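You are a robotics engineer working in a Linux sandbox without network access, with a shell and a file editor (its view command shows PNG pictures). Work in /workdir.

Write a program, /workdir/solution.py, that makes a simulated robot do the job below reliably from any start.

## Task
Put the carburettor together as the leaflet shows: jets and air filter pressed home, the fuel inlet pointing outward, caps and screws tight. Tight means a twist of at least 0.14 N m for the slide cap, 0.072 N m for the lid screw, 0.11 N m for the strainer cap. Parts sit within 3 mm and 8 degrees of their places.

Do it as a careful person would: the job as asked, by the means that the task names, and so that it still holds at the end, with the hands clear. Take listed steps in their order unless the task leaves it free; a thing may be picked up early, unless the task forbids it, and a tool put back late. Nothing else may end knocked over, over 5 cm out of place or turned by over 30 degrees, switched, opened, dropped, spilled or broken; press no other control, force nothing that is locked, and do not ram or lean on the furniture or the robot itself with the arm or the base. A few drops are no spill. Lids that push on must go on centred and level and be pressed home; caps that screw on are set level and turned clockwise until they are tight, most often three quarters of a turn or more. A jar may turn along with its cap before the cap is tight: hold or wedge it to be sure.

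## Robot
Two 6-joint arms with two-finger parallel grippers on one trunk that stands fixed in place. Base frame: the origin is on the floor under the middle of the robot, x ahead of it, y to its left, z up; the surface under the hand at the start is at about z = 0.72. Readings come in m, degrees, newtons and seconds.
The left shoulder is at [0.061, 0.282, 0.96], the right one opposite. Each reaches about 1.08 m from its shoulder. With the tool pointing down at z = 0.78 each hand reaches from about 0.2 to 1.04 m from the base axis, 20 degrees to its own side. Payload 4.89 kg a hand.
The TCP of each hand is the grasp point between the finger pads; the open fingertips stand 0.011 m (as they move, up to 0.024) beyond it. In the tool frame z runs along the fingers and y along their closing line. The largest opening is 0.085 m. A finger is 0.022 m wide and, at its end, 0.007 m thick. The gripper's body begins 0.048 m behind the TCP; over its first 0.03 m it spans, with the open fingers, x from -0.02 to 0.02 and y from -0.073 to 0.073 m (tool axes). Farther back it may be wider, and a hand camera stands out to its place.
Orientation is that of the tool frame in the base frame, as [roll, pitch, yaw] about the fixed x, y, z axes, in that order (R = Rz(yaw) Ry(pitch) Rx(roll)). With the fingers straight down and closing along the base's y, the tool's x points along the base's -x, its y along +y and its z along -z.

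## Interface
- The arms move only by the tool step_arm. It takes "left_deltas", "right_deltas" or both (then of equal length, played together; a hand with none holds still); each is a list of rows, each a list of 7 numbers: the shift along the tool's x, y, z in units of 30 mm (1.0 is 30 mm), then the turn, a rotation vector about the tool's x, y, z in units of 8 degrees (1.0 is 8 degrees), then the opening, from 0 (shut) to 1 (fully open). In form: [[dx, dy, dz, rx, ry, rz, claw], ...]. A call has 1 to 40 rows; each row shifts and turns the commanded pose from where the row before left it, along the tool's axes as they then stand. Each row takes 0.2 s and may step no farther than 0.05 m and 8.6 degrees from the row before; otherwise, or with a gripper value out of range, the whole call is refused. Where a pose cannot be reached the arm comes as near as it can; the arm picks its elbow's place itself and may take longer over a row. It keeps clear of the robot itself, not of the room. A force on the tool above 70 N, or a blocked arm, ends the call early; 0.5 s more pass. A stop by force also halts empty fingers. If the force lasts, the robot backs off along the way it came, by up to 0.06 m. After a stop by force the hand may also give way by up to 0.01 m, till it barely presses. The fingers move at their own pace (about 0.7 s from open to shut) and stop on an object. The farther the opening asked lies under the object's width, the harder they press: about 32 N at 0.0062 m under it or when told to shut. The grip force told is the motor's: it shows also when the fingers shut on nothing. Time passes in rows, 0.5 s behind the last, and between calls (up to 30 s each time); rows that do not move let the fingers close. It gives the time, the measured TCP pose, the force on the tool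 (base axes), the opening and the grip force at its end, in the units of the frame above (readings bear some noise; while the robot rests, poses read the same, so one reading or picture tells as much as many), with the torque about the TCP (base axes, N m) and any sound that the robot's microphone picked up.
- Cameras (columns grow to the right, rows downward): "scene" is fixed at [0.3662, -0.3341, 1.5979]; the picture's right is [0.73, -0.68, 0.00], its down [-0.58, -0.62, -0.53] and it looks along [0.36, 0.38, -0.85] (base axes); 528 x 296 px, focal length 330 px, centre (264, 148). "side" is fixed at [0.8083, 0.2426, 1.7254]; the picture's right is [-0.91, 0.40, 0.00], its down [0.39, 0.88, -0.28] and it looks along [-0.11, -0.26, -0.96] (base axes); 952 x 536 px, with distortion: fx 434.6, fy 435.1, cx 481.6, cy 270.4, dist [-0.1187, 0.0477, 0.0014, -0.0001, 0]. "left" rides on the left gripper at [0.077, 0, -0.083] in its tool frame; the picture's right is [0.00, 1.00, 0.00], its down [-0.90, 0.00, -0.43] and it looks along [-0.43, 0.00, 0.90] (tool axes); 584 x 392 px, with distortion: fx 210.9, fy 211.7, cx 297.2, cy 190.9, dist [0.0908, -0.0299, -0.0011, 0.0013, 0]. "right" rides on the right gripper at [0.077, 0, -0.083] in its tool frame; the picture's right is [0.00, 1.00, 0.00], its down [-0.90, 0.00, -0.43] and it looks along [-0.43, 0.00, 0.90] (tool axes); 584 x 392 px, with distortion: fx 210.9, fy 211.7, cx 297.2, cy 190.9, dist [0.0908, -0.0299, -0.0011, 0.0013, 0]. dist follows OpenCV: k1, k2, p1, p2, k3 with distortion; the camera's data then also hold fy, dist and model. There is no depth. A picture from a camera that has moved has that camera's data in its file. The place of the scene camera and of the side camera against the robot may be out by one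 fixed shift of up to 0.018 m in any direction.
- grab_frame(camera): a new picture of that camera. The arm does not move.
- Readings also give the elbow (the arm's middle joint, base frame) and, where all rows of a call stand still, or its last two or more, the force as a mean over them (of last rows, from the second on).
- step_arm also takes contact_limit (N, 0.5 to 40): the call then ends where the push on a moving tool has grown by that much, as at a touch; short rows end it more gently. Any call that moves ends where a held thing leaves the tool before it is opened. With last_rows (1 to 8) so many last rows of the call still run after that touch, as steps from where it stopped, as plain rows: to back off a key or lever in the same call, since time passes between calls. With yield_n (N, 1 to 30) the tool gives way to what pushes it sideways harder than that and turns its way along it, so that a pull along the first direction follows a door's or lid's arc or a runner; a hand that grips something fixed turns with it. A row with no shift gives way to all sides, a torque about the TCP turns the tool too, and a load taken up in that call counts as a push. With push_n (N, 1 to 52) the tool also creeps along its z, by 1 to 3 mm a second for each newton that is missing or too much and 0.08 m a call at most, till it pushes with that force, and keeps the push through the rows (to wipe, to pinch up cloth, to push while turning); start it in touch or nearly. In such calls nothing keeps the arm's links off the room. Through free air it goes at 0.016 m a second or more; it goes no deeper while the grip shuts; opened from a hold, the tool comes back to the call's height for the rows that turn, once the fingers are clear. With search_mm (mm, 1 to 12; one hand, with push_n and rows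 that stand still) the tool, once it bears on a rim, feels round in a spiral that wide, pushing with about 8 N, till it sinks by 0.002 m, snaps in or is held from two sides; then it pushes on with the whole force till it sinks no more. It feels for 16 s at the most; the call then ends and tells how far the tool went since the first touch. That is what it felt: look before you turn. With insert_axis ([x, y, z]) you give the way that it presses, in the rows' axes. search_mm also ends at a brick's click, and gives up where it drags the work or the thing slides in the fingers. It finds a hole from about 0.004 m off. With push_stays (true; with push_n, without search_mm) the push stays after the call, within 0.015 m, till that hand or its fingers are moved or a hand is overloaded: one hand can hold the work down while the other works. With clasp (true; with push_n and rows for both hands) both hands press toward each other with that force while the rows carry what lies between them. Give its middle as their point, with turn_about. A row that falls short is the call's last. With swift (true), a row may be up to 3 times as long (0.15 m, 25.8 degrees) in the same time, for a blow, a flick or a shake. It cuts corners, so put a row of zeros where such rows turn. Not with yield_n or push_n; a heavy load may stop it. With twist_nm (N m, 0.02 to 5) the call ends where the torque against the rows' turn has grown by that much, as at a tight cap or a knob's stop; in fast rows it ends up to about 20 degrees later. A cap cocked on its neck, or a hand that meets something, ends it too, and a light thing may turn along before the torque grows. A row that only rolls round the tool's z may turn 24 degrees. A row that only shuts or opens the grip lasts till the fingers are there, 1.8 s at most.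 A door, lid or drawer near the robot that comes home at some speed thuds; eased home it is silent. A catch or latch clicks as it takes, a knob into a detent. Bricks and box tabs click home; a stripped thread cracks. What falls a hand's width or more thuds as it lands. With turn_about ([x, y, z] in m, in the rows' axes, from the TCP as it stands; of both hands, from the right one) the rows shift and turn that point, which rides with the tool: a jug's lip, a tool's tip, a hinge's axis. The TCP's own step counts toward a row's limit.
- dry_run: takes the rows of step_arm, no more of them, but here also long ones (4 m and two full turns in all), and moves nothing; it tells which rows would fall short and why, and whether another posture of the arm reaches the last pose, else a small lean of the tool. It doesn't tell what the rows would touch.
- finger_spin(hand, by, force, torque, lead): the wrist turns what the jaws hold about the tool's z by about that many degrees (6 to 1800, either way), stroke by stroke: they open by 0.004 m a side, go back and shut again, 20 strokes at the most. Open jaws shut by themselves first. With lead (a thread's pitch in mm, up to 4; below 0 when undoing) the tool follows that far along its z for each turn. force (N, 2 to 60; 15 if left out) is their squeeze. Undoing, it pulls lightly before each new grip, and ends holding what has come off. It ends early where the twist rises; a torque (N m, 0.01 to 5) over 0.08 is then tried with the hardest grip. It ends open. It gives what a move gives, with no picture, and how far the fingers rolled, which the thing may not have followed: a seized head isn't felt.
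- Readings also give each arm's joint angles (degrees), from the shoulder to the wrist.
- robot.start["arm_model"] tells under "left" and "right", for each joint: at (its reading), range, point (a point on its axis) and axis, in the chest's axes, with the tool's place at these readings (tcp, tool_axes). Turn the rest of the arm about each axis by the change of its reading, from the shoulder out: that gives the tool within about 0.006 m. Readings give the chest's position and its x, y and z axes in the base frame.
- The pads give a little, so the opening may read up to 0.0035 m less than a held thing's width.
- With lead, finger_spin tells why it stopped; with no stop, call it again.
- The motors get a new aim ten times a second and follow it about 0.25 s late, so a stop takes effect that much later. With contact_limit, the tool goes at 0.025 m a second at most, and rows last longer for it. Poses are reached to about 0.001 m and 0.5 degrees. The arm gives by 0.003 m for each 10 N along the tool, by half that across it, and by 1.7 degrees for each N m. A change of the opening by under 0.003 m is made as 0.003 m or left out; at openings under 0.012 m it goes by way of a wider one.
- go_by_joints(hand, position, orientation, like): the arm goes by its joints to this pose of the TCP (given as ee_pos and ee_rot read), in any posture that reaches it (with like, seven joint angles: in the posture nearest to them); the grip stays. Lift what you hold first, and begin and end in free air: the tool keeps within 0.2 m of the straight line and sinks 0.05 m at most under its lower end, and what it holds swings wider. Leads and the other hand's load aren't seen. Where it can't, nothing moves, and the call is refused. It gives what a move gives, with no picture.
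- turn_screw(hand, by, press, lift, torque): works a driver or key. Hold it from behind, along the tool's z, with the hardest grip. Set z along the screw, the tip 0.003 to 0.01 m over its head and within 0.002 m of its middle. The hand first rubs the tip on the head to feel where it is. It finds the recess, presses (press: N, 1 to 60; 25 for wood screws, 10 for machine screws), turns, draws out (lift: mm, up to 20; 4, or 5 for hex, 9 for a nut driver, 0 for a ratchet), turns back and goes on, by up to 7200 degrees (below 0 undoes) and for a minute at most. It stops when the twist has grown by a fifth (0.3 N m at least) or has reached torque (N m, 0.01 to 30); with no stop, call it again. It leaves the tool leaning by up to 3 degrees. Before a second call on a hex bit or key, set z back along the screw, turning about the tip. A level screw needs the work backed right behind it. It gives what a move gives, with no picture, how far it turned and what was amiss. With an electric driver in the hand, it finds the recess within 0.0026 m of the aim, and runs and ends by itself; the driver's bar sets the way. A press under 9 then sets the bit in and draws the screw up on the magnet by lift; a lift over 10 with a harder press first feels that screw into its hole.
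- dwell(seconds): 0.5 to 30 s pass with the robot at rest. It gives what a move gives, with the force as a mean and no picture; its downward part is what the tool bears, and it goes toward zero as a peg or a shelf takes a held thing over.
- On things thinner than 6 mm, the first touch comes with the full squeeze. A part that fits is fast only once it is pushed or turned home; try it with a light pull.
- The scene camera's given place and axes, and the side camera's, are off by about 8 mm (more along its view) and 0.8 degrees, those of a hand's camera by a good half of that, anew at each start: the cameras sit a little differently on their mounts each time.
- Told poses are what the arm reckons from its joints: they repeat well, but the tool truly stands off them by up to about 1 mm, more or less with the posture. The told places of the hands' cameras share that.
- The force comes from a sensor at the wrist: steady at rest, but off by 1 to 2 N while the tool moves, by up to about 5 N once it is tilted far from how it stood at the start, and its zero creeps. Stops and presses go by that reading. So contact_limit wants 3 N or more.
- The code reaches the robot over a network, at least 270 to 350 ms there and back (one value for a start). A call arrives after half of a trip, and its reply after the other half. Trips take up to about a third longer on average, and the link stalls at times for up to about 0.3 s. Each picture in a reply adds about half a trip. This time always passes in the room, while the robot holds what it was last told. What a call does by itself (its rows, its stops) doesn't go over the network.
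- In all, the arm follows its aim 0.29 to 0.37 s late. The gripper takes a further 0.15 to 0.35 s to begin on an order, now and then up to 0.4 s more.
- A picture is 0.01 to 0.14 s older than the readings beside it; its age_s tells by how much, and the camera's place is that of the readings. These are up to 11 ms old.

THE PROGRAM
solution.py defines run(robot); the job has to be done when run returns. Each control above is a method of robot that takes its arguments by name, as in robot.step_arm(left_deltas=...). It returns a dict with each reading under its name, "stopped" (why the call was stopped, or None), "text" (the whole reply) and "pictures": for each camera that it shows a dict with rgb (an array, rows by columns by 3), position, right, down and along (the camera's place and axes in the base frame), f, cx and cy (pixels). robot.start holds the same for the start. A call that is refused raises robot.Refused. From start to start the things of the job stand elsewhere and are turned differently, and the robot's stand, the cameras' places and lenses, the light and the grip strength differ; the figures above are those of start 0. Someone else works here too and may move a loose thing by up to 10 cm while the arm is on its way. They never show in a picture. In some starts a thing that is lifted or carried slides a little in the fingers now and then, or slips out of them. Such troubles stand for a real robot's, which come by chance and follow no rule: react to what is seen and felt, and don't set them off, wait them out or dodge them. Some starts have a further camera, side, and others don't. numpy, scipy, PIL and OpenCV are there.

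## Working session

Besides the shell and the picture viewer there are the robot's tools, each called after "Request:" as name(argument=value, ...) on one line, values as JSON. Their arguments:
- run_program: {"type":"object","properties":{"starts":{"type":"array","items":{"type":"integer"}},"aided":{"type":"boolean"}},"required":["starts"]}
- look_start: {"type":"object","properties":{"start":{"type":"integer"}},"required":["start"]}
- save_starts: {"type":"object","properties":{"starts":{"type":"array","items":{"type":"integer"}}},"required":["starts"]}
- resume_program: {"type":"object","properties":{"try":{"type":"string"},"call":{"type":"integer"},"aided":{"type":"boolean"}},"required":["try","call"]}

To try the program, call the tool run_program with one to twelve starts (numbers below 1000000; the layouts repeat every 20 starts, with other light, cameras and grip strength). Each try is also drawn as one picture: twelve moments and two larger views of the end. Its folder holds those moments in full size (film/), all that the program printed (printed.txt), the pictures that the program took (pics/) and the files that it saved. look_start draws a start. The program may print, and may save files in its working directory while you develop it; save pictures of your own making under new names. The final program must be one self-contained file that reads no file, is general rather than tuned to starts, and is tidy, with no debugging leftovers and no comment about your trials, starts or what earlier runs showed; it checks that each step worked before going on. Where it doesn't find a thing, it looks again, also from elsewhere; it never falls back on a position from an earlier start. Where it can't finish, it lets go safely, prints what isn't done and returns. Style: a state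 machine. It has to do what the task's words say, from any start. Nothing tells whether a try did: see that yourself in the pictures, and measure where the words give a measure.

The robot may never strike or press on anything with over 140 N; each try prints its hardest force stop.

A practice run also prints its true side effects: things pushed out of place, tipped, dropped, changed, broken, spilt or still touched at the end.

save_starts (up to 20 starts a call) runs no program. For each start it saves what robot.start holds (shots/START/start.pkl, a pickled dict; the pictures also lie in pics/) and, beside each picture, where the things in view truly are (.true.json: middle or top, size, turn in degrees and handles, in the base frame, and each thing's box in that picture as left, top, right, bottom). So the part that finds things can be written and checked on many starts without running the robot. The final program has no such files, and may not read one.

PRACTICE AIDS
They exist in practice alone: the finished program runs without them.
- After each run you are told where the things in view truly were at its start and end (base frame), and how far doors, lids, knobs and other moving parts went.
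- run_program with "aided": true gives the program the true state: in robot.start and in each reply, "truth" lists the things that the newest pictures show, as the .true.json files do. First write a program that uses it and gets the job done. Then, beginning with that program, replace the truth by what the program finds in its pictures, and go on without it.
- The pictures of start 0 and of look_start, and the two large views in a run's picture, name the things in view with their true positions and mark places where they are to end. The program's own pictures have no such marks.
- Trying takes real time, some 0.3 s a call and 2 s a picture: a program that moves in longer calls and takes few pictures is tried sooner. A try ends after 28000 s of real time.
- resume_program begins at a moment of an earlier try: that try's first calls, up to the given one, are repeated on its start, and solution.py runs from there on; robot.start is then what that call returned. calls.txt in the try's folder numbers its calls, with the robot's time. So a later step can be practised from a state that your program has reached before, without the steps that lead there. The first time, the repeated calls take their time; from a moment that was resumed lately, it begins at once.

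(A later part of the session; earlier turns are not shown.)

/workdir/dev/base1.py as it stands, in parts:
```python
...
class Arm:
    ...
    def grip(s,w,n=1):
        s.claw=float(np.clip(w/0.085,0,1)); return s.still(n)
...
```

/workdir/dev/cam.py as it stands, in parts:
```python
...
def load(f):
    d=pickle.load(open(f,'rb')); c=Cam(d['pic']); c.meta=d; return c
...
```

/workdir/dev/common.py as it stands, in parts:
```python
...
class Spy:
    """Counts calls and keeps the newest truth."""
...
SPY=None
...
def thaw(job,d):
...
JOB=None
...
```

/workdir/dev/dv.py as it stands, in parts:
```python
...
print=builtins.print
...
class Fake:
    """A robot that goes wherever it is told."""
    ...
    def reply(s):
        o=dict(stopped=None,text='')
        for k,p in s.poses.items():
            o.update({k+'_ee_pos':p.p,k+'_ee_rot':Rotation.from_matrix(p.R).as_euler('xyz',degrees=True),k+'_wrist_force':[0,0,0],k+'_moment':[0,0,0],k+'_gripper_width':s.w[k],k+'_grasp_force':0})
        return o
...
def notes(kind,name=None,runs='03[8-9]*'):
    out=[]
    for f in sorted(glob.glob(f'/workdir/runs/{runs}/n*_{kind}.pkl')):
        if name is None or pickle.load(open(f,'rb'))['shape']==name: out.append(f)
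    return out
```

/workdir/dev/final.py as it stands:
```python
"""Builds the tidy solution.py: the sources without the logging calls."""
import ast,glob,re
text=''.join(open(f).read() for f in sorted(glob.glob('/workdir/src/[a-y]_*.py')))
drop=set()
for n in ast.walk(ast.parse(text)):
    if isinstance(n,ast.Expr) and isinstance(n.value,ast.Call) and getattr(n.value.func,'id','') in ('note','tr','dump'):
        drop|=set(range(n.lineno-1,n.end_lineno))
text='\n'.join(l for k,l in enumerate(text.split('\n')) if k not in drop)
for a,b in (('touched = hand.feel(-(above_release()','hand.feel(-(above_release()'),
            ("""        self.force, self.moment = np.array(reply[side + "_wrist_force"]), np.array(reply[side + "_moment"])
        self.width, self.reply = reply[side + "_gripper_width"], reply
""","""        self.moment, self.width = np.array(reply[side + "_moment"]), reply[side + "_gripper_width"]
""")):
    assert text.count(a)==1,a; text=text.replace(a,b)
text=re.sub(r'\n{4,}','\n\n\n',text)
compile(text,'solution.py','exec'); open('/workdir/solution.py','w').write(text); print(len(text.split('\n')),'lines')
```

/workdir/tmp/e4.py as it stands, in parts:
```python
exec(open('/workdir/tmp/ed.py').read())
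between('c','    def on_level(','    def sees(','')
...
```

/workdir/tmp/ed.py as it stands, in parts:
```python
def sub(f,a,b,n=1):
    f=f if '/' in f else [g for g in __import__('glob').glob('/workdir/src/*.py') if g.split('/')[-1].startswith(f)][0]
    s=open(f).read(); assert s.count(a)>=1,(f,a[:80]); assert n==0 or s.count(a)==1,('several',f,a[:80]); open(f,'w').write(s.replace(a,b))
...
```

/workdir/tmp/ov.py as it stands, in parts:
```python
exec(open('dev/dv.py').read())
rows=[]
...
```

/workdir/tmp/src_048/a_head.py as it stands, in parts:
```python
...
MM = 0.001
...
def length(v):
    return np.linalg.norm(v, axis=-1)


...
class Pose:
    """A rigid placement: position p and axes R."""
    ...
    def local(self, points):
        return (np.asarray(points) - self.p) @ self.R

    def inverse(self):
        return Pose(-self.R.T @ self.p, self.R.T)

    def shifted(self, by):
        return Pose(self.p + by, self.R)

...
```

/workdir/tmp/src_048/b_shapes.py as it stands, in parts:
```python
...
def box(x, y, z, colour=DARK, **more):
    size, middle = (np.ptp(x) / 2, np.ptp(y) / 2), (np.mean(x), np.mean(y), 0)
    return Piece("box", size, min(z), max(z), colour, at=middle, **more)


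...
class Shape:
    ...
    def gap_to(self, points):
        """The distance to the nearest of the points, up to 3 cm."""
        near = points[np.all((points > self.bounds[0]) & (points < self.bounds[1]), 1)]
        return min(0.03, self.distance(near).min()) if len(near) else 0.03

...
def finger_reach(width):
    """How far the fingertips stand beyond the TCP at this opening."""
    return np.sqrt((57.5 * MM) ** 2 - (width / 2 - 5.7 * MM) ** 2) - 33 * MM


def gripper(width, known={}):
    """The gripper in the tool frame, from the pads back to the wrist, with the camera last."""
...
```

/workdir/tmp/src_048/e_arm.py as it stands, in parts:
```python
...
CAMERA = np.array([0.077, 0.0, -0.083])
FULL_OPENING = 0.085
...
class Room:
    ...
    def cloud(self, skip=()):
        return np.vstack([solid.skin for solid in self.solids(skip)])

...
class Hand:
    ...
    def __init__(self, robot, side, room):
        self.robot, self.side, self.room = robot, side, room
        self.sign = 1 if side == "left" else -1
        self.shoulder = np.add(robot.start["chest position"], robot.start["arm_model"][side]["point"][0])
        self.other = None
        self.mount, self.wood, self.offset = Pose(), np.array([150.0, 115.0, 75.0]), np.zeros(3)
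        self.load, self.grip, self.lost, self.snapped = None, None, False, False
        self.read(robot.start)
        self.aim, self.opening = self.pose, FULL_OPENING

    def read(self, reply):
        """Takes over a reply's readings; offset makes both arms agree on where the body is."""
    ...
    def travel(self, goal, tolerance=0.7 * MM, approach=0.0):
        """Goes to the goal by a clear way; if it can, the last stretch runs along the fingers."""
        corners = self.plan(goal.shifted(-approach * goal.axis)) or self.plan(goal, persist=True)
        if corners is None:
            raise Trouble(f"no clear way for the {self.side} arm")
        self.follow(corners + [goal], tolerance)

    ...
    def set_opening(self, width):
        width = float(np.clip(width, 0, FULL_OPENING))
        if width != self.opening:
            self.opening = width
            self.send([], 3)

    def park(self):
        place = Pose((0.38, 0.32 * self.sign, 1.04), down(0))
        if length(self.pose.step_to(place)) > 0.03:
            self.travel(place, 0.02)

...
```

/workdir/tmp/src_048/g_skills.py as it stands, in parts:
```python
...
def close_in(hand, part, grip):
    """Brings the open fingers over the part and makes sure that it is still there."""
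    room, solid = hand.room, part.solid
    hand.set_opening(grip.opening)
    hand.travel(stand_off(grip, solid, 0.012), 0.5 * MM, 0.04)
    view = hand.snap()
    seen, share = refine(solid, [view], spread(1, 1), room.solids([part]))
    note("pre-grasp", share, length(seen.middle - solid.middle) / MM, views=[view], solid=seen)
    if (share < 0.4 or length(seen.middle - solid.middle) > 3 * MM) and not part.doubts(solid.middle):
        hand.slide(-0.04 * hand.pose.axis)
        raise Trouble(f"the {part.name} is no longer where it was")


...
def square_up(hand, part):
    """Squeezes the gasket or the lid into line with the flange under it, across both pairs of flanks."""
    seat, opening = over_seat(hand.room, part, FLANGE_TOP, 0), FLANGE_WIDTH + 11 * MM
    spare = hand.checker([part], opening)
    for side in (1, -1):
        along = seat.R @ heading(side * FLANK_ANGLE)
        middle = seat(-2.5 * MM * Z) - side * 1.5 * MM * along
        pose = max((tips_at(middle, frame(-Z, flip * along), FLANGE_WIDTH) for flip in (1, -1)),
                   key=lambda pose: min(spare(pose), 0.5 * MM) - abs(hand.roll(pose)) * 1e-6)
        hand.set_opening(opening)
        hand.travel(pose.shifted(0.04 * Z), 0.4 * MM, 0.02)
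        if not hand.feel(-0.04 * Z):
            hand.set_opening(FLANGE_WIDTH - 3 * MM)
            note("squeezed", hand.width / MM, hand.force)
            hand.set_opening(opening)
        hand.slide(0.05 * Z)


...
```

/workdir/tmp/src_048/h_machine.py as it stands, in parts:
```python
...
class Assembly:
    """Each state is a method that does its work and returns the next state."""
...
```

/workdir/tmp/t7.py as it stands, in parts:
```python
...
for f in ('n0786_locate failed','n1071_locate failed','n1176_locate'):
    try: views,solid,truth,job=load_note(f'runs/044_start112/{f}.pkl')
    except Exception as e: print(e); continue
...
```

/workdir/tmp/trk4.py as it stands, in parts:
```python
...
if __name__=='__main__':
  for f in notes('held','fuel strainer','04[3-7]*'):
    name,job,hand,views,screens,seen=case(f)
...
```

```bash
cd /workdir && python3 - <<'E'
exec(open('tmp/ed.py').read())
sub('e','''    def park(self):''','''    def narrow(self, width):
        """Sets the opening of the empty fingers, once they are drawn back from whatever stands between them."""
        x, y, z = self.pose.local(self.room.cloud(())).T
        between = (np.abs(x) < 0.018) & (np.abs(y) < self.width / 2 + 5 * MM) & (z > -0.048)
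        overlap = finger_reach(width) + 5 * MM - z[between].min(initial=1.0)
        if overlap > 0 and width < self.opening:
            self.travel(self.aim.shifted(-(overlap + 5 * MM) * self.aim.axis), 3 * MM)
        self.set_opening(width)

    def park(self):''')
sub('g','''    room, solid = hand.room, part.solid
    hand.set_opening(grip.opening)''','''    room, solid = hand.room, part.solid
    hand.narrow(grip.opening)''')
sub('g','''        hand.set_opening(opening)
        hand.travel(pose.shifted(0.04 * Z), 0.4 * MM, 0.02)''','''        hand.narrow(opening)
        hand.travel(pose.shifted(0.04 * Z), 0.4 * MM, 0.02)''')
E
sed -n '/^class Room/,/^class Hand/p' src/e_arm.py | sed -n 1,60p; sed -n '/    def plan/,/    def travel/p' src/e_arm.py
cat > tmp/t6.py <<'E'
import sys
exec(open('dev/dv.py').read())
def job_of(f):
    global SPY,JOB
    d=pickle.load(open(f,'rb'))['job']; r=Fake(d); SPY=Spy(r); JOB=Assembly(r); thaw(JOB,d); return JOB
def gaps(h,w): 
    c=h.pose.local(h.room.cloud(())); return min(gripper(x).gap_to(c) for x in np.linspace(w,h.width,8))*1e3
if sys.argv[1]=='0':
    f=notes('locate','fuel strainer','044_start112')[0]; job=job_of(f); h=job.hands[0]
    j=json.load(open('runs/048_start132/pics/943_right.json'))
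    cam=Pose(j['position'],Rotation.from_matrix(np.transpose([j['right'],j['down'],j['along']])).as_matrix())
    rel=Pose(CAMERA,Rotation.from_matrix(np.transpose([[0,1,0],[-.9,0,-.43],[-.43,0,.9]])).as_matrix())
    tool=cam*rel.inverse(); job.robot.poses['right']=tool; job.robot.w['right']=.085; h.offset=np.zeros(3); h.read(job.robot.reply()); h.aim=h.pose; h.opening=FULL_OPENING
    print('943: body',job.room.body.p.round(3),'open gap %.1f'%gaps(h,.085),'closing gap %.1f'%gaps(h,.024))
    p=h.pose.p; w=h.width; h.narrow(.024); h.width=w; print('moved %.1f'%(length(h.pose.p-p)*1e3),'closing gap after %.1f'%gaps(h,.024))
fs=notes('locate',None,'04[47]*')+notes('seated',None,'04[47]*'); n=0
t=time.time()
for f in fs[int(sys.argv[1])::2]:
    job=job_of(f)
    for h in job.hands:
        if h.pose.p[0]<0.42 and h.pose.p[2]>1: continue
        w=.059 if 'seated' in f else job.part.top[1]+.012
        n+=1; g=gaps(h,w); p=h.pose.p; w0=h.width
        try: h.narrow(w); e=''
        except Trouble as x: e=str(x)
        h.width=w0; m=length(h.pose.p-p)*1e3
        if m>0.5 or g<3 or e: print(f[14:-4],job.part.name,'gap %.1f moved %.1f gap after %.1f'%(g,m,gaps(h,w)),e,flush=True)
    if time.time()-t>45: break
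print(n,'poses of',len(fs)//2)
E
(python3 tmp/t6.py 0 > tmp/o0 2>&1 & python3 tmp/t6.py 1 > tmp/o1 2>&1; wait); cat tmp/o0 tmp/o1
```

```text
class Room:
    """All that the arms must keep clear of, placed from the carburettor body."""

    def __init__(self, parts):
        self.body = self.leaflet = None
        self.parts = parts

    def solids(self, skip=()):
        fixed = [Solid(shape, self.body) for shape in [BODY] + FITTINGS]
        return fixed + [part.solid for part in self.parts if part.solid and not part.holder and part not in skip]

    def cloud(self, skip=()):
        return np.vstack([solid.skin for solid in self.solids(skip)])

    def floor_gap(self, points):
        local = self.body.local(points)
        return np.min([piece.distance(local) for piece in (BOARD, BENCH, BODY.pieces[0])], 0)

    def furniture_gap(self, points):
        local = self.body.local(points)
        return np.minimum(np.min([piece.distance(local) for piece in (WALL, *CLUTTER)], 0),
                          LEAFLET.distance(self.leaflet.local(points)))

    def height(self, point):
        """How high a point is over the board."""
        return self.body.local(point)[..., 2]

    def headroom(self, points):
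        """How far the points may sink before one of them meets the ground."""
        local = self.body.local(points)
        return min(np.min(local[:, 2] - GROUND.under(local + 1.5 * MM * side)) for side in (X, -X, Y, -Y))


class Hand:
    def plan(self, goal, persist=False):
        """The corners of a clear way to the goal, or None; the room to spare has to grow away from both ends."""
        spare = self.checker()
        at_start, at_goal = spare(self.aim), spare(goal)
        if at_goal < 0:
            return None
        for margin, growth, tries in ((0.012, 0.15, 61), (4 * MM, 0.03, None))[:1 + persist]:
            def is_clear(pose):
                return spare(pose) >= min(margin, at_start + growth * length(pose.p - self.aim.p) - 1.5 * MM,
                                          at_goal + growth * length(pose.p - goal.p) - 1.5 * MM)

            for corners in itertools.islice(self.routes(self.aim, goal), tries):
                if all(map(is_clear, corners)) and all(
                        is_clear(pose) for a, b in zip([self.aim] + corners, corners) for pose in self.leg(a, b, 0.015, 8)):
                    return corners
        return None

    def send(self, poses, rest=2, **options):
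        """Plays the poses as rows, then rests; returns why the robot stopped short, if it did."""
        rows = []
        for pose in poses:
            step = self.aim.inverse() * pose
            rows.append([*(step.p / 0.03), *(Rotation.from_matrix(step.R).as_rotvec(degrees=True) / 8)])
            self.aim = pose
        rows = [[float(v) for v in (*row, self.opening / FULL_OPENING)] for row in rows + [[0] * 6] * rest]
        for first in range(0, len(rows), 40):
            reply = self.read(self.robot.step_arm(**{self.side + "_deltas": rows[first:first + 40]}, **options))
            self.snapped = self.snapped or "heard: snap" in reply["text"]
            if reply["stopped"]:
                self.aim = self.pose
                for hand in (self, self.other):
                    hand.lost |= "left the tool" in reply["stopped"] and f"{hand.side} hand" in reply["stopped"]
                return reply["stopped"]
        return None

    def follow(self, corners, tolerance=0.7 * MM):
        """Moves through free air and makes up for what the arm is off at the end."""
        poses, start = [], self.aim
        for corner in corners:
            if length(start.step_to(corner)) > 1e-4:
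                leg = self.leg(start, corner)
                poses += leg[:-1] + self.leg(([start] + leg)[-2], corner, 0.012) + [corner]
            start = corner
        stopped = self.send(poses)
        for attempt in range(4):
            error = self.pose.step_to(corners[-1])
            if stopped or length(error[:3]) > 0.03:
                self.aim = self.pose
                raise Trouble(f"the {self.side} arm did not get through: {stopped or 'it fell short'}")
            if attempt == 3 or length(error[:3]) < tolerance and length(error[3:]) < np.radians(0.4):
                break
            self.aim = self.pose
            stopped = self.send(self.leg(self.aim, corners[-1]))

    def travel(self, goal, tolerance=0.7 * MM, approach=0.0):
943: body [0.739 0.049 0.732] open gap 11.1 closing gap -6.6
moved 44.0 closing gap after 10.4
044_start112/n0451_locate lid gap -0.6 moved 22.4 gap after 14.1 
044_start113/n0466_locate lid gap 2.1 moved 27.3 gap after 14.3 
044_start116/n0513_locate near lid screw gap 10.9 moved 6.8 gap after 13.9 
044_start117/n0310_locate idle jet gap 3.8 moved 8.9 gap after 12.0 
044_start117/n0488_locate lid gap 1.4 moved 20.8 gap after 12.5 
044_start119/n0338_locate idle jet gap 8.6 moved 6.3 gap after 14.3 
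044_start119/n0556_locate near lid screw gap 9.5 moved 7.9 gap after 16.9 
047_start120/n0439_locate lid gap 1.8 moved 22.1 gap after 13.4 
047_start128/n0442_locate lid gap 3.0 moved 19.8 gap after 11.4 
047_start129/n0483_locate lid gap 3.2 moved 21.9 gap after 14.2 
222 poses of 222
044_start111/n0602_locate near lid screw gap 4.8 moved 7.2 gap after 8.4 
044_start119/n0494_locate lid gap 3.6 moved 22.6 gap after 12.9 
047_start120/n0499_locate near lid screw gap 8.3 moved 9.2 gap after 16.0 
047_start121/n0360_locate float gap 10.9 moved 6.0 gap after 14.2 
047_start122/n0473_locate lid gap 0.8 moved 23.0 gap after 15.8 
047_start124/n0474_locate lid gap 9.3 moved 20.8 gap after 14.6 
047_start125/n0234_locate main jet gap 5.6 moved 5.8 gap after 11.1 
222 poses of 222
```

```bash
cd /workdir && cp -r src tmp/src_049 && python3 dev/final.py && python3 dev/lint.py && diff tmp/solution_048.py solution.py; cp solution.py tmp/solution_049.py
```

```text
2272 lines
undefined set()
[]
1310a1311,1319
>     def narrow(self, width):
>         """Sets the opening of the empty fingers, once they are drawn back from whatever stands between them."""
>         x, y, z = self.pose.local(self.room.cloud(())).T
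>         between = (np.abs(x) < 0.018) & (np.abs(y) < self.width / 2 + 5 * MM) & (z > -0.048)
>         overlap = finger_reach(width) + 5 * MM - z[between].min(initial=1.0)
>         if overlap > 0 and width < self.opening:
>             self.travel(self.aim.shifted(-(overlap + 5 * MM) * self.aim.axis), 3 * MM)
>         self.set_opening(width)
> 
1620c1629
<     hand.set_opening(grip.opening)
---
>     hand.narrow(grip.opening)
1839c1848
<         hand.set_opening(opening)
---
>         hand.narrow(opening)
```

Request:
run_program(starts=[140,141,142,143,144,145,146,147,148,152])

```text
start 140: the program ran to its end; ended at 2903 s after 928 calls; force stops 0; side effects: none; picture: runs/049_start140/film.png
truly, at the start (base frame, m): throttle slide middle [0.785, -0.166, 0.75], turned -142.0 degrees; slide spring middle [0.857, -0.116, 0.748], turned -158.0 degrees; float middle [0.844, 0.086, 0.749], turned -90.0 degrees; lid gasket middle [0.79, 0.275, 0.745], turned -90.0 degrees; chamber lid middle [0.78, 0.349, 0.748], turned -90.0 degrees; fuel strainer middle [0.646, 0.027, 0.742], turned -49.0 degrees; slide cap middle [0.845, -0.199, 0.743], turned 178.0 degrees; main jet middle [0.817, -0.066, 0.737], turned 27.0 degrees; idle jet middle [0.77, -0.087, 0.736], turned -54.0 degrees; air filter middle [0.718, -0.283, 0.753], turned 73.0 degrees; lid screw middle [0.689, -0.084, 0.735], turned -34.0 degrees; lid screw middle [0.672, 0.249, 0.735], turned 99.0 degrees; strainer cap middle [0.763, 0.407, 0.741], turned -177.0 degrees; cross screwdriver middle [0.63, -0.185, 0.747], turned -90.0 degrees; carburettor body middle [0.74, 0.05, 0.775], turned -90.0 degrees; carburettor board middle [0.725, 0.05, 0.739], turned -90.0 degrees
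truly, at the end (base frame, m): throttle slide middle [0.741, 0.049, 0.792], turned 100.0 degrees; slide spring middle [0.741, 0.049, 0.804], turned 29.0 degrees; float middle [0.74, 0.103, 0.789], turned 34.0 degrees; lid gasket middle [0.74, 0.103, 0.807], turned -90.0 degrees; chamber lid middle [0.741, 0.107, 0.823], turned -90.0 degrees; fuel strainer middle [0.74, 0.102, 0.836], turned 177.0 degrees; slide cap middle [0.74, 0.049, 0.821], turned 61.0 degrees; main jet middle [0.754, 0.015, 0.793], turned -119.0 degrees; idle jet middle [0.726, 0.015, 0.797], turned 165.0 degrees; air filter middle [0.688, 0.049, 0.815], turned -89.0 degrees; lid screw middle [0.71, 0.103, 0.808], turned -159.0 degrees; lid screw middle [0.77, 0.103, 0.808], turned 62.0 degrees; strainer cap middle [0.74, 0.103, 0.841], turned 117.0 degrees; cross screwdriver middle [0.631, -0.185, 0.747], turned -90.0 degrees
pick: the fingers shut to 0.0 mm, not on the far lid screw
The carburettor is together.

start 141: the program ran to its end; ended at 3183 s after 1029 calls; force stops 0; side effects: none; picture: runs/049_start141/film.png
truly, at the start (base frame, m): throttle slide middle [0.791, 0.086, 0.75], turned -98.0 degrees; slide spring middle [0.715, -0.035, 0.748], turned -142.0 degrees; float middle [0.8, 0.139, 0.749], turned 155.0 degrees; lid gasket middle [0.74, 0.375, 0.745], turned -90.0 degrees; chamber lid middle [0.724, 0.471, 0.748], turned 165.0 degrees; fuel strainer middle [0.637, 0.419, 0.742], turned 144.0 degrees; slide cap middle [0.582, 0.056, 0.743], turned 59.0 degrees; main jet middle [0.721, -0.064, 0.737], turned -56.0 degrees; idle jet middle [0.794, -0.02, 0.736], turned 24.0 degrees; air filter middle [0.669, -0.151, 0.753], turned -165.0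 degrees; lid screw middle [0.703, 0.556, 0.723], turned 128.0 degrees; lid screw middle [0.593, 0.207, 0.735], turned -144.0 degrees; strainer cap middle [0.655, 0.53, 0.741], turned 98.0 degrees; cross screwdriver middle [0.58, -0.085, 0.747], turned -90.0 degrees; carburettor body middle [0.69, 0.15, 0.775], turned -90.0 degrees; carburettor board middle [0.675, 0.15, 0.739], turned -90.0 degrees
truly, at the end (base frame, m): throttle slide middle [0.691, 0.149, 0.792], turned 124.0 degrees; slide spring middle [0.691, 0.15, 0.804], turned 91.0 degrees; float middle [0.692, 0.203, 0.789], turned -77.0 degrees; lid gasket middle [0.691, 0.203, 0.807], turned -89.0 degrees; chamber lid middle [0.691, 0.207, 0.823], turned -89.0 degrees; fuel strainer middle [0.691, 0.203, 0.836], turned -71.0 degrees; slide cap middle [0.691, 0.149, 0.821], turned -74.0 degrees; main jet middle [0.705, 0.115, 0.793], turned -149.0 degrees; idle jet middle [0.677, 0.115, 0.797], turned -164.0 degrees; air filter middle [0.639, 0.149, 0.815], turned 28.0 degrees; lid screw middle [0.721, 0.203, 0.808], turned -174.0 degrees; lid screw middle [0.661, 0.203, 0.808], turned 178.0 degrees; strainer cap middle [0.691, 0.203, 0.841], turned 50.0 degrees; old engine middle [0.685, -0.606, 0.852], turned -90.0 degrees; cross screwdriver middle [0.581, -0.085, 0.747], turned -89.0 degrees
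hand_over: nothing is to be felt in the other hand's fingers
hand_over: nothing is to be felt in the other hand's fingers
The carburettor is together.

start 142: the program ran to its end; ended at 2799 s after 934 calls; force stops 0; side effects: none; picture: runs/049_start142/film.png
truly, at the start (base frame, m): throttle slide middle [0.777, -0.079, 0.75], turned -36.0 degrees; slide spring middle [0.834, 0.071, 0.748], turned -147.0 degrees; float middle [0.743, 0.214, 0.749], turned 136.0 degrees; lid gasket middle [0.79, 0.275, 0.745], turned -90.0 degrees; chamber lid middle [0.839, 0.383, 0.748], turned 143.0 degrees; fuel strainer middle [0.691, 0.264, 0.742], turned -84.0 degrees; slide cap middle [0.697, -0.159, 0.743], turned 20.0 degrees; main jet middle [0.849, -0.146, 0.737], turned 14.0 degrees; idle jet middle [0.861, -0.033, 0.736], turned 84.0 degrees; air filter middle [0.753, -0.283, 0.753], turned -117.0 degrees; lid screw middle [0.639, 0.17, 0.735], turned 90.0 degrees; lid screw middle [0.721, 0.33, 0.735], turned 90.0 degrees; strainer cap middle [0.758, 0.482, 0.73], turned -104.0 degrees; cross screwdriver middle [0.63, -0.185, 0.747], turned -90.0 degrees; carburettor body middle [0.74, 0.05, 0.775], turned -90.0 degrees; carburettor board middle [0.725, 0.05, 0.739], turned -90.0 degrees
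truly, at the end (base frame, m): throttle slide middle [0.741, 0.05, 0.792], turned 155.0 degrees; slide spring middle [0.741, 0.05, 0.804], turned -5.0 degrees; float middle [0.74, 0.104, 0.789], turned -101.0 degrees; lid gasket middle [0.74, 0.104, 0.807], turned 91.0 degrees; chamber lid middle [0.74, 0.107, 0.823], turned -89.0 degrees; fuel strainer middle [0.74, 0.104, 0.836], turned 34.0 degrees; slide cap middle [0.741, 0.05, 0.821], turned -124.0 degrees; main jet middle [0.755, 0.016, 0.793], turned -120.0 degrees; idle jet middle [0.727, 0.016, 0.797], turned -162.0 degrees; air filter middle [0.689, 0.05, 0.815], turned 86.0 degrees; strainer cap middle [0.74, 0.103, 0.841], turned -93.0 degrees; cross screwdriver middle [0.628, -0.184, 0.747], turned -92.0 degrees
The carburettor is together.

start 143: the program ran to its end; ended at 2944 s after 939 calls; force stops 0; side effects: none; picture: runs/049_start143/film.png
truly, at the start (base frame, m): throttle slide middle [0.772, -0.037, 0.75], turned 35.0 degrees; slide spring middle [0.789, 0.125, 0.748], turned 8.0 degrees; float middle [0.795, 0.315, 0.749], turned 116.0 degrees; lid gasket middle [0.74, 0.375, 0.745], turned -90.0 degrees; chamber lid middle [0.738, 0.529, 0.748], turned 179.0 degrees; fuel strainer middle [0.787, 0.446, 0.742], turned -94.0 degrees; slide cap middle [0.743, -0.214, 0.743], turned 73.0 degrees; main jet middle [0.793, 0.005, 0.737], turned -55.0 degrees; idle jet middle [0.833, 0.079, 0.724], turned -157.0 degrees; air filter middle [0.669, -0.189, 0.753], turned 142.0 degrees; lid screw middle [0.664, 0.468, 0.735], turned 84.0 degrees; lid screw middle [0.816, 0.456, 0.729], turned -25.0 degrees; strainer cap middle [0.582, 0.37, 0.741], turned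 -151.0 degrees; cross screwdriver middle [0.58, -0.085, 0.747], turned -90.0 degrees; carburettor body middle [0.69, 0.15, 0.775], turned -90.0 degrees; carburettor board middle [0.675, 0.15, 0.739], turned -90.0 degrees
truly, at the end (base frame, m): throttle slide middle [0.69, 0.15, 0.792], turned -82.0 degrees; slide spring middle [0.69, 0.15, 0.804], turned -119.0 degrees; lid gasket middle [0.689, 0.205, 0.807], turned -90.0 degrees; chamber lid middle [0.689, 0.209, 0.823], turned -89.0 degrees; fuel strainer middle [0.689, 0.204, 0.836], turned 43.0 degrees; slide cap middle [0.69, 0.151, 0.821], turned 30.0 degrees; main jet middle [0.704, 0.117, 0.793], turned -152.0 degrees; idle jet middle [0.676, 0.117, 0.797], turned 74.0 degrees; air filter middle [0.638, 0.15, 0.815], turned 19.0 degrees; lid screw middle [0.66, 0.205, 0.808], turned 74.0 degrees; lid screw middle [0.72, 0.205, 0.808], turned -167.0 degrees; strainer cap middle [0.689, 0.205, 0.841], turned 148.0 degrees; old engine middle [0.685, -0.606, 0.852], turned -90.0 degrees; cross screwdriver middle [0.581, -0.085, 0.747], turned -90.0 degrees
pick: the fingers met something over the far lid screw
The carburettor is together.

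start 144: the program ran to its end; ended at 3148 s after 1046 calls; force stops 0; side effects: none; picture: runs/049_start144/film.png
truly, at the start (base frame, m): throttle slide middle [0.792, 0.137, 0.75], turned 97.0 degrees; slide spring middle [0.684, -0.113, 0.748], turned -175.0 degrees; float middle [0.779, 0.204, 0.749], turned -18.0 degrees; lid gasket middle [0.74, 0.275, 0.745], turned -90.0 degrees; chamber lid middle [0.827, 0.368, 0.742], turned 175.0 degrees; fuel strainer middle [0.741, 0.357, 0.742], turned -174.0 degrees; slide cap middle [0.825, -0.204, 0.737], turned 134.0 degrees; main jet middle [0.802, -0.061, 0.737], turned 6.0 degrees; idle jet middle [0.741, -0.082, 0.736], turned 49.0 degrees; air filter middle [0.723, -0.281, 0.753], turned -107.0 degrees; lid screw middle [0.625, 0.235, 0.735], turned 59.0 degrees; lid screw middle [0.584, 0.23, 0.735], turned -149.0 degrees; strainer cap middle [0.647, 0.435, 0.741], turned -58.0 degrees; cross screwdriver middle [0.58, -0.185, 0.747], turned -90.0 degrees; carburettor body middle [0.69, 0.05, 0.775], turned -90.0 degrees; carburettor board middle [0.675, 0.05, 0.739], turned -90.0 degrees
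truly, at the end (base frame, m): slide spring middle [0.69, 0.05, 0.804], turned -29.0 degrees; lid gasket middle [0.689, 0.104, 0.807], turned 90.0 degrees; chamber lid middle [0.689, 0.108, 0.823], turned -90.0 degrees; fuel strainer middle [0.689, 0.104, 0.836], turned -59.0 degrees; slide cap middle [0.69, 0.05, 0.821], turned 68.0 degrees; main jet middle [0.704, 0.016, 0.793], turned -121.0 degrees; idle jet middle [0.676, 0.016, 0.797], turned 164.0 degrees; air filter middle [0.638, 0.05, 0.815], turned 129.0 degrees; lid screw middle [0.66, 0.104, 0.808], turned 92.0 degrees; lid screw middle [0.72, 0.104, 0.808], turned 96.0 degrees; strainer cap middle [0.689, 0.104, 0.841], turned -156.0 degrees; cross screwdriver middle [0.582, -0.185, 0.747], turned -91.0 degrees
pick: the fingers shut to 0.0 mm, not on the near lid screw
align: the right arm did not get through: stopped in row 11 (right hand): the held thing left the tool; the commanded pose is now the measured one
The carburettor is together.

start 145: the program ran to its end; ended at 2874 s after 946 calls; force stops 0; side effects: none; picture: runs/049_start145/film.png
truly, at the start (base frame, m): throttle slide middle [0.673, -0.011, 0.75], turned 161.0 degrees; slide spring middle [0.74, 0.031, 0.748], turned 147.0 degrees; float middle [0.616, 0.369, 0.749], turned 168.0 degrees; lid gasket middle [0.69, 0.375, 0.745], turned -90.0 degrees; chamber lid middle [0.68, 0.449, 0.748], turned -90.0 degrees; fuel strainer middle [0.759, 0.446, 0.742], turned -126.0 degrees; slide cap middle [0.738, -0.103, 0.743], turned -169.0 degrees; main jet middle [0.732, 0.093, 0.737], turned -34.0 degrees; idle jet middle [0.735, 0.165, 0.736], turned 11.0 degrees; air filter middle [0.645, -0.192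, 0.753], turned 102.0 degrees; lid screw middle [0.57, 0.265, 0.735], turned 130.0 degrees; lid screw middle [0.665, 0.52, 0.735], turned 62.0 degrees; strainer cap middle [0.548, 0.371, 0.741], turned 74.0 degrees; carburettor body middle [0.64, 0.15, 0.775], turned -90.0 degrees; cross screwdriver middle [0.53, -0.085, 0.747], turned -90.0 degrees; carburettor board middle [0.625, 0.15, 0.739], turned -90.0 degrees
truly, at the end (base frame, m): throttle slide middle [0.64, 0.15, 0.792], turned 16.0 degrees; slide spring middle [0.639, 0.15, 0.804], turned 29.0 degrees; float middle [0.639, 0.204, 0.789], turned -89.0 degrees; lid gasket middle [0.639, 0.204, 0.807], turned 90.0 degrees; chamber lid middle [0.639, 0.208, 0.823], turned -90.0 degrees; slide cap middle [0.64, 0.15, 0.821], turned 50.0 degrees; main jet middle [0.654, 0.116, 0.793], turned -118.0 degrees; idle jet middle [0.626, 0.116, 0.797], turned 166.0 degrees; air filter middle [0.588, 0.15, 0.815], turned -17.0 degrees; lid screw middle [0.609, 0.204, 0.808], turned 78.0 degrees; lid screw middle [0.669, 0.204, 0.808], turned -83.0 degrees; strainer cap middle [0.639, 0.204, 0.841], turned -9.0 degrees; old engine middle [0.635, -0.606, 0.852], turned -90.0 degrees; cross screwdriver middle [0.531, -0.084, 0.747], turned -90.0 degrees; carburettor body middle [0.64, 0.15, 0.775], turned -90.0 degrees; carburettor board middle [0.625, 0.15, 0.739], turned -90.0 degrees
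The carburettor is together.

start 146: the program ran to its end; ended at 3051 s after 970 calls; force stops 1, the hardest at 70 N; side effects: none; picture: runs/049_start146/film.png
truly, at the start (base frame, m): throttle slide middle [0.744, -0.028, 0.75], turned -61.0 degrees; slide spring middle [0.738, -0.095, 0.748], turned 84.0 degrees; float middle [0.681, 0.211, 0.749], turned -54.0 degrees; lid gasket middle [0.69, 0.275, 0.745], turned -90.0 degrees; chamber lid middle [0.557, 0.202, 0.748], turned 3.0 degrees; fuel strainer middle [0.535, 0.028, 0.742], turned 9.0 degrees; slide cap middle [0.59, -0.273, 0.743], turned -109.0 degrees; main jet middle [0.66, -0.133, 0.737], turned 76.0 degrees; idle jet middle [0.746, -0.066, 0.736], turned 26.0 degrees; air filter middle [0.67, -0.314, 0.753], turned -168.0 degrees; lid screw middle [0.541, 0.31, 0.735], turned 165.0 degrees; lid screw middle [0.551, 0.116, 0.735], turned 30.0 degrees; strainer cap middle [0.69, 0.374, 0.741], turned 129.0 degrees; cross screwdriver middle [0.53, -0.185, 0.747], turned -90.0 degrees; carburettor body middle [0.64, 0.05, 0.775], turned -90.0 degrees; carburettor board middle [0.625, 0.05, 0.739], turned -90.0 degrees
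truly, at the end (base frame, m): throttle slide middle [0.64, 0.049, 0.792], turned 171.0 degrees; slide spring middle [0.64, 0.05, 0.804], turned -58.0 degrees; float middle [0.64, 0.104, 0.789], turned 62.0 degrees; lid gasket middle [0.653, 0.157, 0.74], turned 141.0 degrees; chamber lid middle [0.64, 0.107, 0.822], turned -90.0 degrees; fuel strainer middle [0.64, 0.103, 0.835], turned -129.0 degrees; slide cap middle [0.64, 0.049, 0.821], turned 139.0 degrees; main jet middle [0.654, 0.015, 0.793], turned -151.0 degrees; idle jet middle [0.626, 0.015, 0.797], turned 168.0 degrees; air filter middle [0.588, 0.049, 0.815], turned 79.0 degrees; lid screw middle [0.67, 0.103, 0.807], turned 163.0 degrees; lid screw middle [0.61, 0.103, 0.807], turned 165.0 degrees; strainer cap middle [0.64, 0.103, 0.839], turned 79.0 degrees; cross screwdriver middle [0.531, -0.186, 0.747], turned -91.0 degrees; old engine middle [0.635, -0.706, 0.852], turned -90.0 degrees
align: the left arm did not get through: stopped in row 25 (left hand): the held thing left the tool; the commanded pose is now the measured one
pick: the lid did not come up
pick: the far lid screw did not come up
The carburettor is together.

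start 147: the program ran to its end; ended at 3015 s after 977 calls; force stops 0; side effects: none; picture: runs/049_start147/film.png
truly, at the start (base frame, m): throttle slide middle [0.751, -0.034, 0.75], turned 149.0 degrees; slide spring middle [0.739, 0.048, 0.748], turned -102.0 degrees; float middle [0.669, 0.238, 0.749], turned -136.0 degrees; lid gasket middle [0.69, 0.325, 0.745], turned -90.0 degrees; chamber lid middle [0.612, 0.465, 0.748], turned 121.0 degrees; fuel strainer middle [0.721, 0.405, 0.742], turned 147.0 degrees; slide cap middle [0.726, -0.185, 0.743], turned 61.0 degrees; main jet middle [0.619, -0.086, 0.737], turned -62.0 degrees; idle jet middle [0.752, -0.104, 0.736], turned 23.0 degrees; air filter middle [0.64, -0.213, 0.753], turned -15.0 degrees; lid screw middle [0.701, 0.451, 0.735], turned 104.0 degrees; lid screw middle [0.697, 0.473, 0.735], turned 51.0 degrees; strainer cap middle [0.56, 0.25, 0.741], turned -24.0 degrees; cross screwdriver middle [0.53, -0.135, 0.747], turned -90.0 degrees; carburettor body middle [0.64, 0.1, 0.775], turned -90.0 degrees; mudguard middle [0.803, -0.549, 0.789], turned -90.0 degrees
truly, at the end (base frame, m): throttle slide middle [0.64, 0.099, 0.792], turned 13.0 degrees; slide spring middle [0.64, 0.1, 0.804], turned 123.0 degrees; float middle [0.64, 0.153, 0.789], turned -17.0 degrees; lid gasket middle [0.64, 0.153, 0.807], turned -90.0 degrees; chamber lid middle [0.64, 0.157, 0.823], turned -90.0 degrees; fuel strainer middle [0.64, 0.154, 0.836], turned -126.0 degrees; slide cap middle [0.64, 0.1, 0.821], turned -111.0 degrees; main jet middle [0.654, 0.066, 0.793], turned -153.0 degrees; idle jet middle [0.626, 0.066, 0.797], turned -166.0 degrees; air filter middle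 [0.588, 0.1, 0.815], turned -144.0 degrees; lid screw middle [0.67, 0.153, 0.808], turned 92.0 degrees; lid screw middle [0.61, 0.154, 0.808], turned 114.0 degrees; strainer cap middle [0.64, 0.153, 0.841], turned -87.0 degrees; cross screwdriver middle [0.531, -0.135, 0.747], turned -91.0 degrees; old engine middle [0.635, -0.656, 0.852], turned -90.0 degrees; carburettor body middle [0.64, 0.1, 0.775], turned -90.0 degrees
pick: the fingers shut to 0.0 mm, not on the near lid screw
The carburettor is together.

start 148: the program ran to its end; ended at 2973 s after 965 calls; force stops 0; side effects: none; picture: runs/049_start148/film.png
truly, at the start (base frame, m): throttle slide middle [0.734, -0.021, 0.75], turned -65.0 degrees; slide spring middle [0.796, -0.007, 0.748], turned -133.0 degrees; float middle [0.704, 0.238, 0.749], turned 77.0 degrees; lid gasket middle [0.74, 0.325, 0.745], turned -90.0 degrees; chamber lid middle [0.72, 0.5, 0.745], turned 102.0 degrees; fuel strainer middle [0.585, 0.273, 0.742], turned -21.0 degrees; slide cap middle [0.781, -0.186, 0.743], turned -13.0 degrees; main jet middle [0.72, -0.073, 0.737], turned 27.0 degrees; idle jet middle [0.7, -0.04, 0.736], turned 2.0 degrees; air filter middle [0.704, -0.175, 0.753], turned 116.0 degrees; lid screw middle [0.585, 0.096, 0.735], turned -160.0 degrees; lid screw middle [0.624, 0.352, 0.735], turned 21.0 degrees; strainer cap middle [0.796, 0.455, 0.741], turned 102.0 degrees; cross screwdriver middle [0.58, -0.135, 0.747], turned -90.0 degrees; carburettor body middle [0.69, 0.1, 0.775], turned -90.0 degrees; carburettor board middle [0.675, 0.1, 0.739], turned -90.0 degrees
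truly, at the end (base frame, m): throttle slide middle [0.691, 0.1, 0.792], turned 169.0 degrees; slide spring middle [0.691, 0.1, 0.804], turned 89.0 degrees; float middle [0.69, 0.154, 0.789], turned -180.0 degrees; lid gasket middle [0.69, 0.155, 0.807], turned -89.0 degrees; chamber lid middle [0.69, 0.158, 0.823], turned -90.0 degrees; fuel strainer middle [0.69, 0.154, 0.836], turned 103.0 degrees; slide cap middle [0.69, 0.1, 0.821], turned -44.0 degrees; main jet middle [0.704, 0.066, 0.793], turned -151.0 degrees; idle jet middle [0.676, 0.066, 0.797], turned 167.0 degrees; air filter middle [0.638, 0.1, 0.815], turned -14.0 degrees; lid screw middle [0.66, 0.154, 0.808], turned 174.0 degrees; lid screw middle [0.72, 0.154, 0.808], turned 75.0 degrees; strainer cap middle [0.69, 0.154, 0.841], turned 0.0 degrees; cross screwdriver middle [0.581, -0.135, 0.747], turned -90.0 degrees; old engine middle [0.685, -0.656, 0.852], turned -90.0 degrees
The carburettor is together.

start 152: the program ran to its end; ended at 2897 s after 917 calls; force stops 0; side effects: none; picture: runs/049_start152/film.png
truly, at the start (base frame, m): throttle slide middle [0.851, -0.115, 0.75], turned -144.0 degrees; slide spring middle [0.761, -0.117, 0.748], turned 70.0 degrees; float middle [0.742, 0.205, 0.749], turned -143.0 degrees; lid gasket middle [0.79, 0.275, 0.745], turned -90.0 degrees; chamber lid middle [0.77, 0.368, 0.748], turned 144.0 degrees; fuel strainer middle [0.646, 0.043, 0.742], turned 126.0 degrees; slide cap middle [0.685, -0.161, 0.743], turned -94.0 degrees; main jet middle [0.761, -0.166, 0.737], turned -51.0 degrees; idle jet middle [0.845, -0.063, 0.736], turned -79.0 degrees; air filter middle [0.727, -0.253, 0.753], turned 14.0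 degrees; lid screw middle [0.873, 0.334, 0.723], turned -9.0 degrees; lid screw middle [0.686, 0.359, 0.735], turned 76.0 degrees; strainer cap middle [0.695, 0.42, 0.741], turned -128.0 degrees; cross screwdriver middle [0.63, -0.185, 0.747], turned -90.0 degrees; carburettor body middle [0.74, 0.05, 0.775], turned -90.0 degrees; carburettor board middle [0.725, 0.05, 0.739], turned -90.0 degrees
truly, at the end (base frame, m): throttle slide middle [0.74, 0.049, 0.792], turned 91.0 degrees; slide spring middle [0.741, 0.049, 0.804], turned 177.0 degrees; float middle [0.74, 0.103, 0.789], turned -26.0 degrees; lid gasket middle [0.74, 0.103, 0.807], turned -89.0 degrees; chamber lid middle [0.741, 0.107, 0.823], turned -89.0 degrees; fuel strainer middle [0.74, 0.102, 0.836], turned -177.0 degrees; slide cap middle [0.74, 0.049, 0.821], turned -148.0 degrees; main jet middle [0.754, 0.015, 0.793], turned -119.0 degrees; idle jet middle [0.726, 0.015, 0.797], turned -162.0 degrees; air filter middle [0.688, 0.049, 0.815], turned -146.0 degrees; lid screw middle [0.77, 0.103, 0.808], turned 97.0 degrees; strainer cap middle [0.741, 0.103, 0.841], turned 170.0 degrees; cross screwdriver middle [0.63, -0.185, 0.747], turned -90.0 degrees
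pick: the strainer is no longer where it was
The carburettor is together.
```

```bash
cd /workdir; cmp solution.py tmp/solution_049.py && cmp solution.py runs/049_start146/solution.py && echo same; ls runs/049_start146/pics | grep png | sort -n | awk -F_ '$1>380 && $1<560' | tr '\n' ' '; for s in 142 143 144 145 152; do echo; echo $s; ls runs/049_start$s/pics | grep png | sort -n | tail -n +36 | tr '\n' ' ' | sed 's/_right.png/r/g;s/_left.png/l/g'; done
```

```text
same
383_left.png 385_right.png 402_left.png 404_left.png 407_left.png 411_left.png 422_left.png 425_right.png 445_left.png 447_left.png 449_left.png 456_left.png 466_left.png 468_left.png 470_left.png 474_left.png 482_left.png 484_right.png 496_left.png 498_left.png 501_left.png 503_left.png 505_left.png 507_left.png 513_left.png 522_left.png 524_left.png 527_left.png 530_left.png 537_left.png 540_right.png 
142
101r 104r 106r 108r 111r 114r 116r 118r 125r 136r 138l 158l 160l 162l 170l 182l 184r 202r 204r 207r 210r 222r 224l 267r 269r 271r 278r 288l 291l 307l 310r 329r 332r 335r 342r 353l 355l 371l 373r 392l 394l 399l 404l 412l 414r 434l 436l 438l 445l 452l 454r 466l 468l 471l 492l 494l 496l 498l 500l 502l 511l 522l 525r 559l 561l 565l 567l 570l 572l 579l 588r 590r 616r 618l 636l 640l 642l 648l 658r 660r 683r 685l 702r 704r 706r 711r 720l 722l 737l 739r 741r 777l 779r 781r 812r 814r 832r 834r 836r 840l 842l 844l 851l 858l 860r 876l 878l 880l 887l 902r 905r 921r 923l 963r 965r 968r 972r 982r 984l 
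143
110r 116r 118r 121r 124r 126r 128r 137r 146r 148l 165r 167r 169r 174r 183r 186l 204r 206r 208r 211r 213r 215r 219r 232r 235l 282r 284r 286r 292r 305l 307l 327l 329r 347r 350r 354r 359r 371r 373r 375r 379r 388l 390l 405l 408r 423l 426l 429l 434l 442l 444r 457l 459l 461l 467l 475l 477r 489l 491l 493l 496l 499l 501l 507l 514l 516r 551l 554l 556l 560l 562l 564l 569l 579r 582r 604r 606l 625l 628l 631l 640l 650l 652l 654l 661l 676l 678l 680l 686r 696l 698l 722l 724r 726r 746r 748r 751r 757r 766l 768l 784l 786r 788r 815l 817r 819r 840r 842r 861r 863r 865r 869l 872l 875l 879l 887l 889r 906l 910l 912l 916l 927l 930r 973r 975r 977r 981r 990r 992l 
144
103r 105r 108r 110r 112r 114r 117r 122l 125l 127l 135l 143l 147r 167r 169r 173r 179r 189r 192l 210r 213r 215r 222r 234r 236r 238r 245r 254r 257l 301r 304r 306r 310r 323l 325l 342l 345r 363r 366r 369r 372r 381l 384l 401l 403r 423l 425l 427l 433l 441l 443r 462l 464l 466l 473l 480l 482r 494l 496l 498l 514l 516l 519l 539l 541l 543l 546l 548l 551l 558l 568l 571r 605l 609l 611l 613l 615l 617l 623l 635l 638l 640l 643l 654l 656l 658l 664l 674r 676r 695r 697l 699l 716l 719l 721l 724l 734r 736r 758r 760l 776r 779r 783r 789r 801l 803l 821l 823r 826r 856l 858r 860r 887r 890r 910r 912r 914r 918l 920l 923l 930l 940l 942r 959l 961l 963l 970l 984l 986l 988l 992l 1002l 1004r 1045r 1047r 1050r 1055r 1065r 1067r 1069r 1071r 1073r 1075r 1081r 1092r 1095l 
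145
106r 108r 110r 112r 115r 119r 122r 125r 132r 140r 143l 160r 163r 165r 170r 178r 181l 198r 200r 203r 207r 215r 218l 256r 258r 262r 269r 280r 282r 285r 288r 297l 300l 316l 319r 337l 339l 341l 348l 361r 363r 365r 371r 380l 382l 396l 398r 418l 420l 422l 429l 440l 442r 454l 457l 459l 462l 469l 471r 483l 485l 487l 507l 509l 511l 513l 515l 517l 521l 530l 533r 568l 570l 574l 577l 579l 581l 589l 601l 603l 606l 609l 618r 620r 646r 651l 669l 671l 673l 680l 689r 691r 716r 718l 735r 737r 739r 746r 758l 761l 778l 780r 782r 814l 816r 818r 846r 849r 866r 868r 870r 874l 876l 878l 882l 890l 892r 909l 911l 914l 919l 928l 931r 977r 979r 981r 988r 998r 1001l 
152
105r 107r 110r 112r 115r 117r 120r 128r 137r 139l 159r 162r 164r 168r 175r 178l 197r 200r 202r 205r 216r 219l 263r 266r 268r 275r 285l 287l 303l 305r 325r 327r 329r 333r 343l 345l 361l 363r 380l 382l 384l 391l 400l 402r 418l 420l 422l 425l 432l 437r 448l 451l 453l 472l 474l 476l 478l 481l 483l 489l 496l 498r 535l 537l 539l 542l 544l 547l 551l 561r 563r 584r 586l 605l 607l 609l 616l 630l 632l 634l 637l 647r 649r 671r 673l 694r 696r 698r 704r 713l 715l 734l 736r 738r 771l 773r 775r 803r 805r 823r 828r 830r 832r 834r 836r 844r 850r 852r 854r 858r 867r 886l 888l 890l 897l 907l 909r 947r 951r 953r 956r 966r 968l 
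```

```bash
cd /workdir && cat > tmp/v3.py <<'E'
import glob,cv2,numpy as np
def get(s,n,box=(40,330,110,490)):
    f=glob.glob(f'runs/049_start{s}/pics/{n}_*.png')[0]
    im=cv2.imread(f); im=(255*(im/255.)**0.75).astype(np.uint8)[box[0]:box[1],box[2]:box[3]]; im=cv2.resize(im,(380,290),interpolation=cv2.INTER_CUBIC)
    cv2.putText(im,f'{s}/{n}',(4,16),0,0.55,(0,255,255),1); return im
def sheet(items,name):
    ims=[get(*i) for i in items]
    while len(ims)%4: ims.append(ims[0]*0)
    cv2.imwrite(name,np.vstack([np.hstack(ims[i:i+4]) for i in range(0,len(ims),4)]))
sheet([(146,n) for n in (402,411,422,425,445,447,449,456,466,482,484,496)],'tmp/a.png')
z=(100,290,175,425)
sheet([(142,858,z),(142,902,z),(152,907,z),(152,909,z),(143,489,z),(143,491,z),(145,928,z),(145,931,z),(144,189,z),(144,192,z),(144,494,z),(144,496,z)],'tmp/b.png')
E
python3 tmp/v3.py
```

```text
(no output)
```

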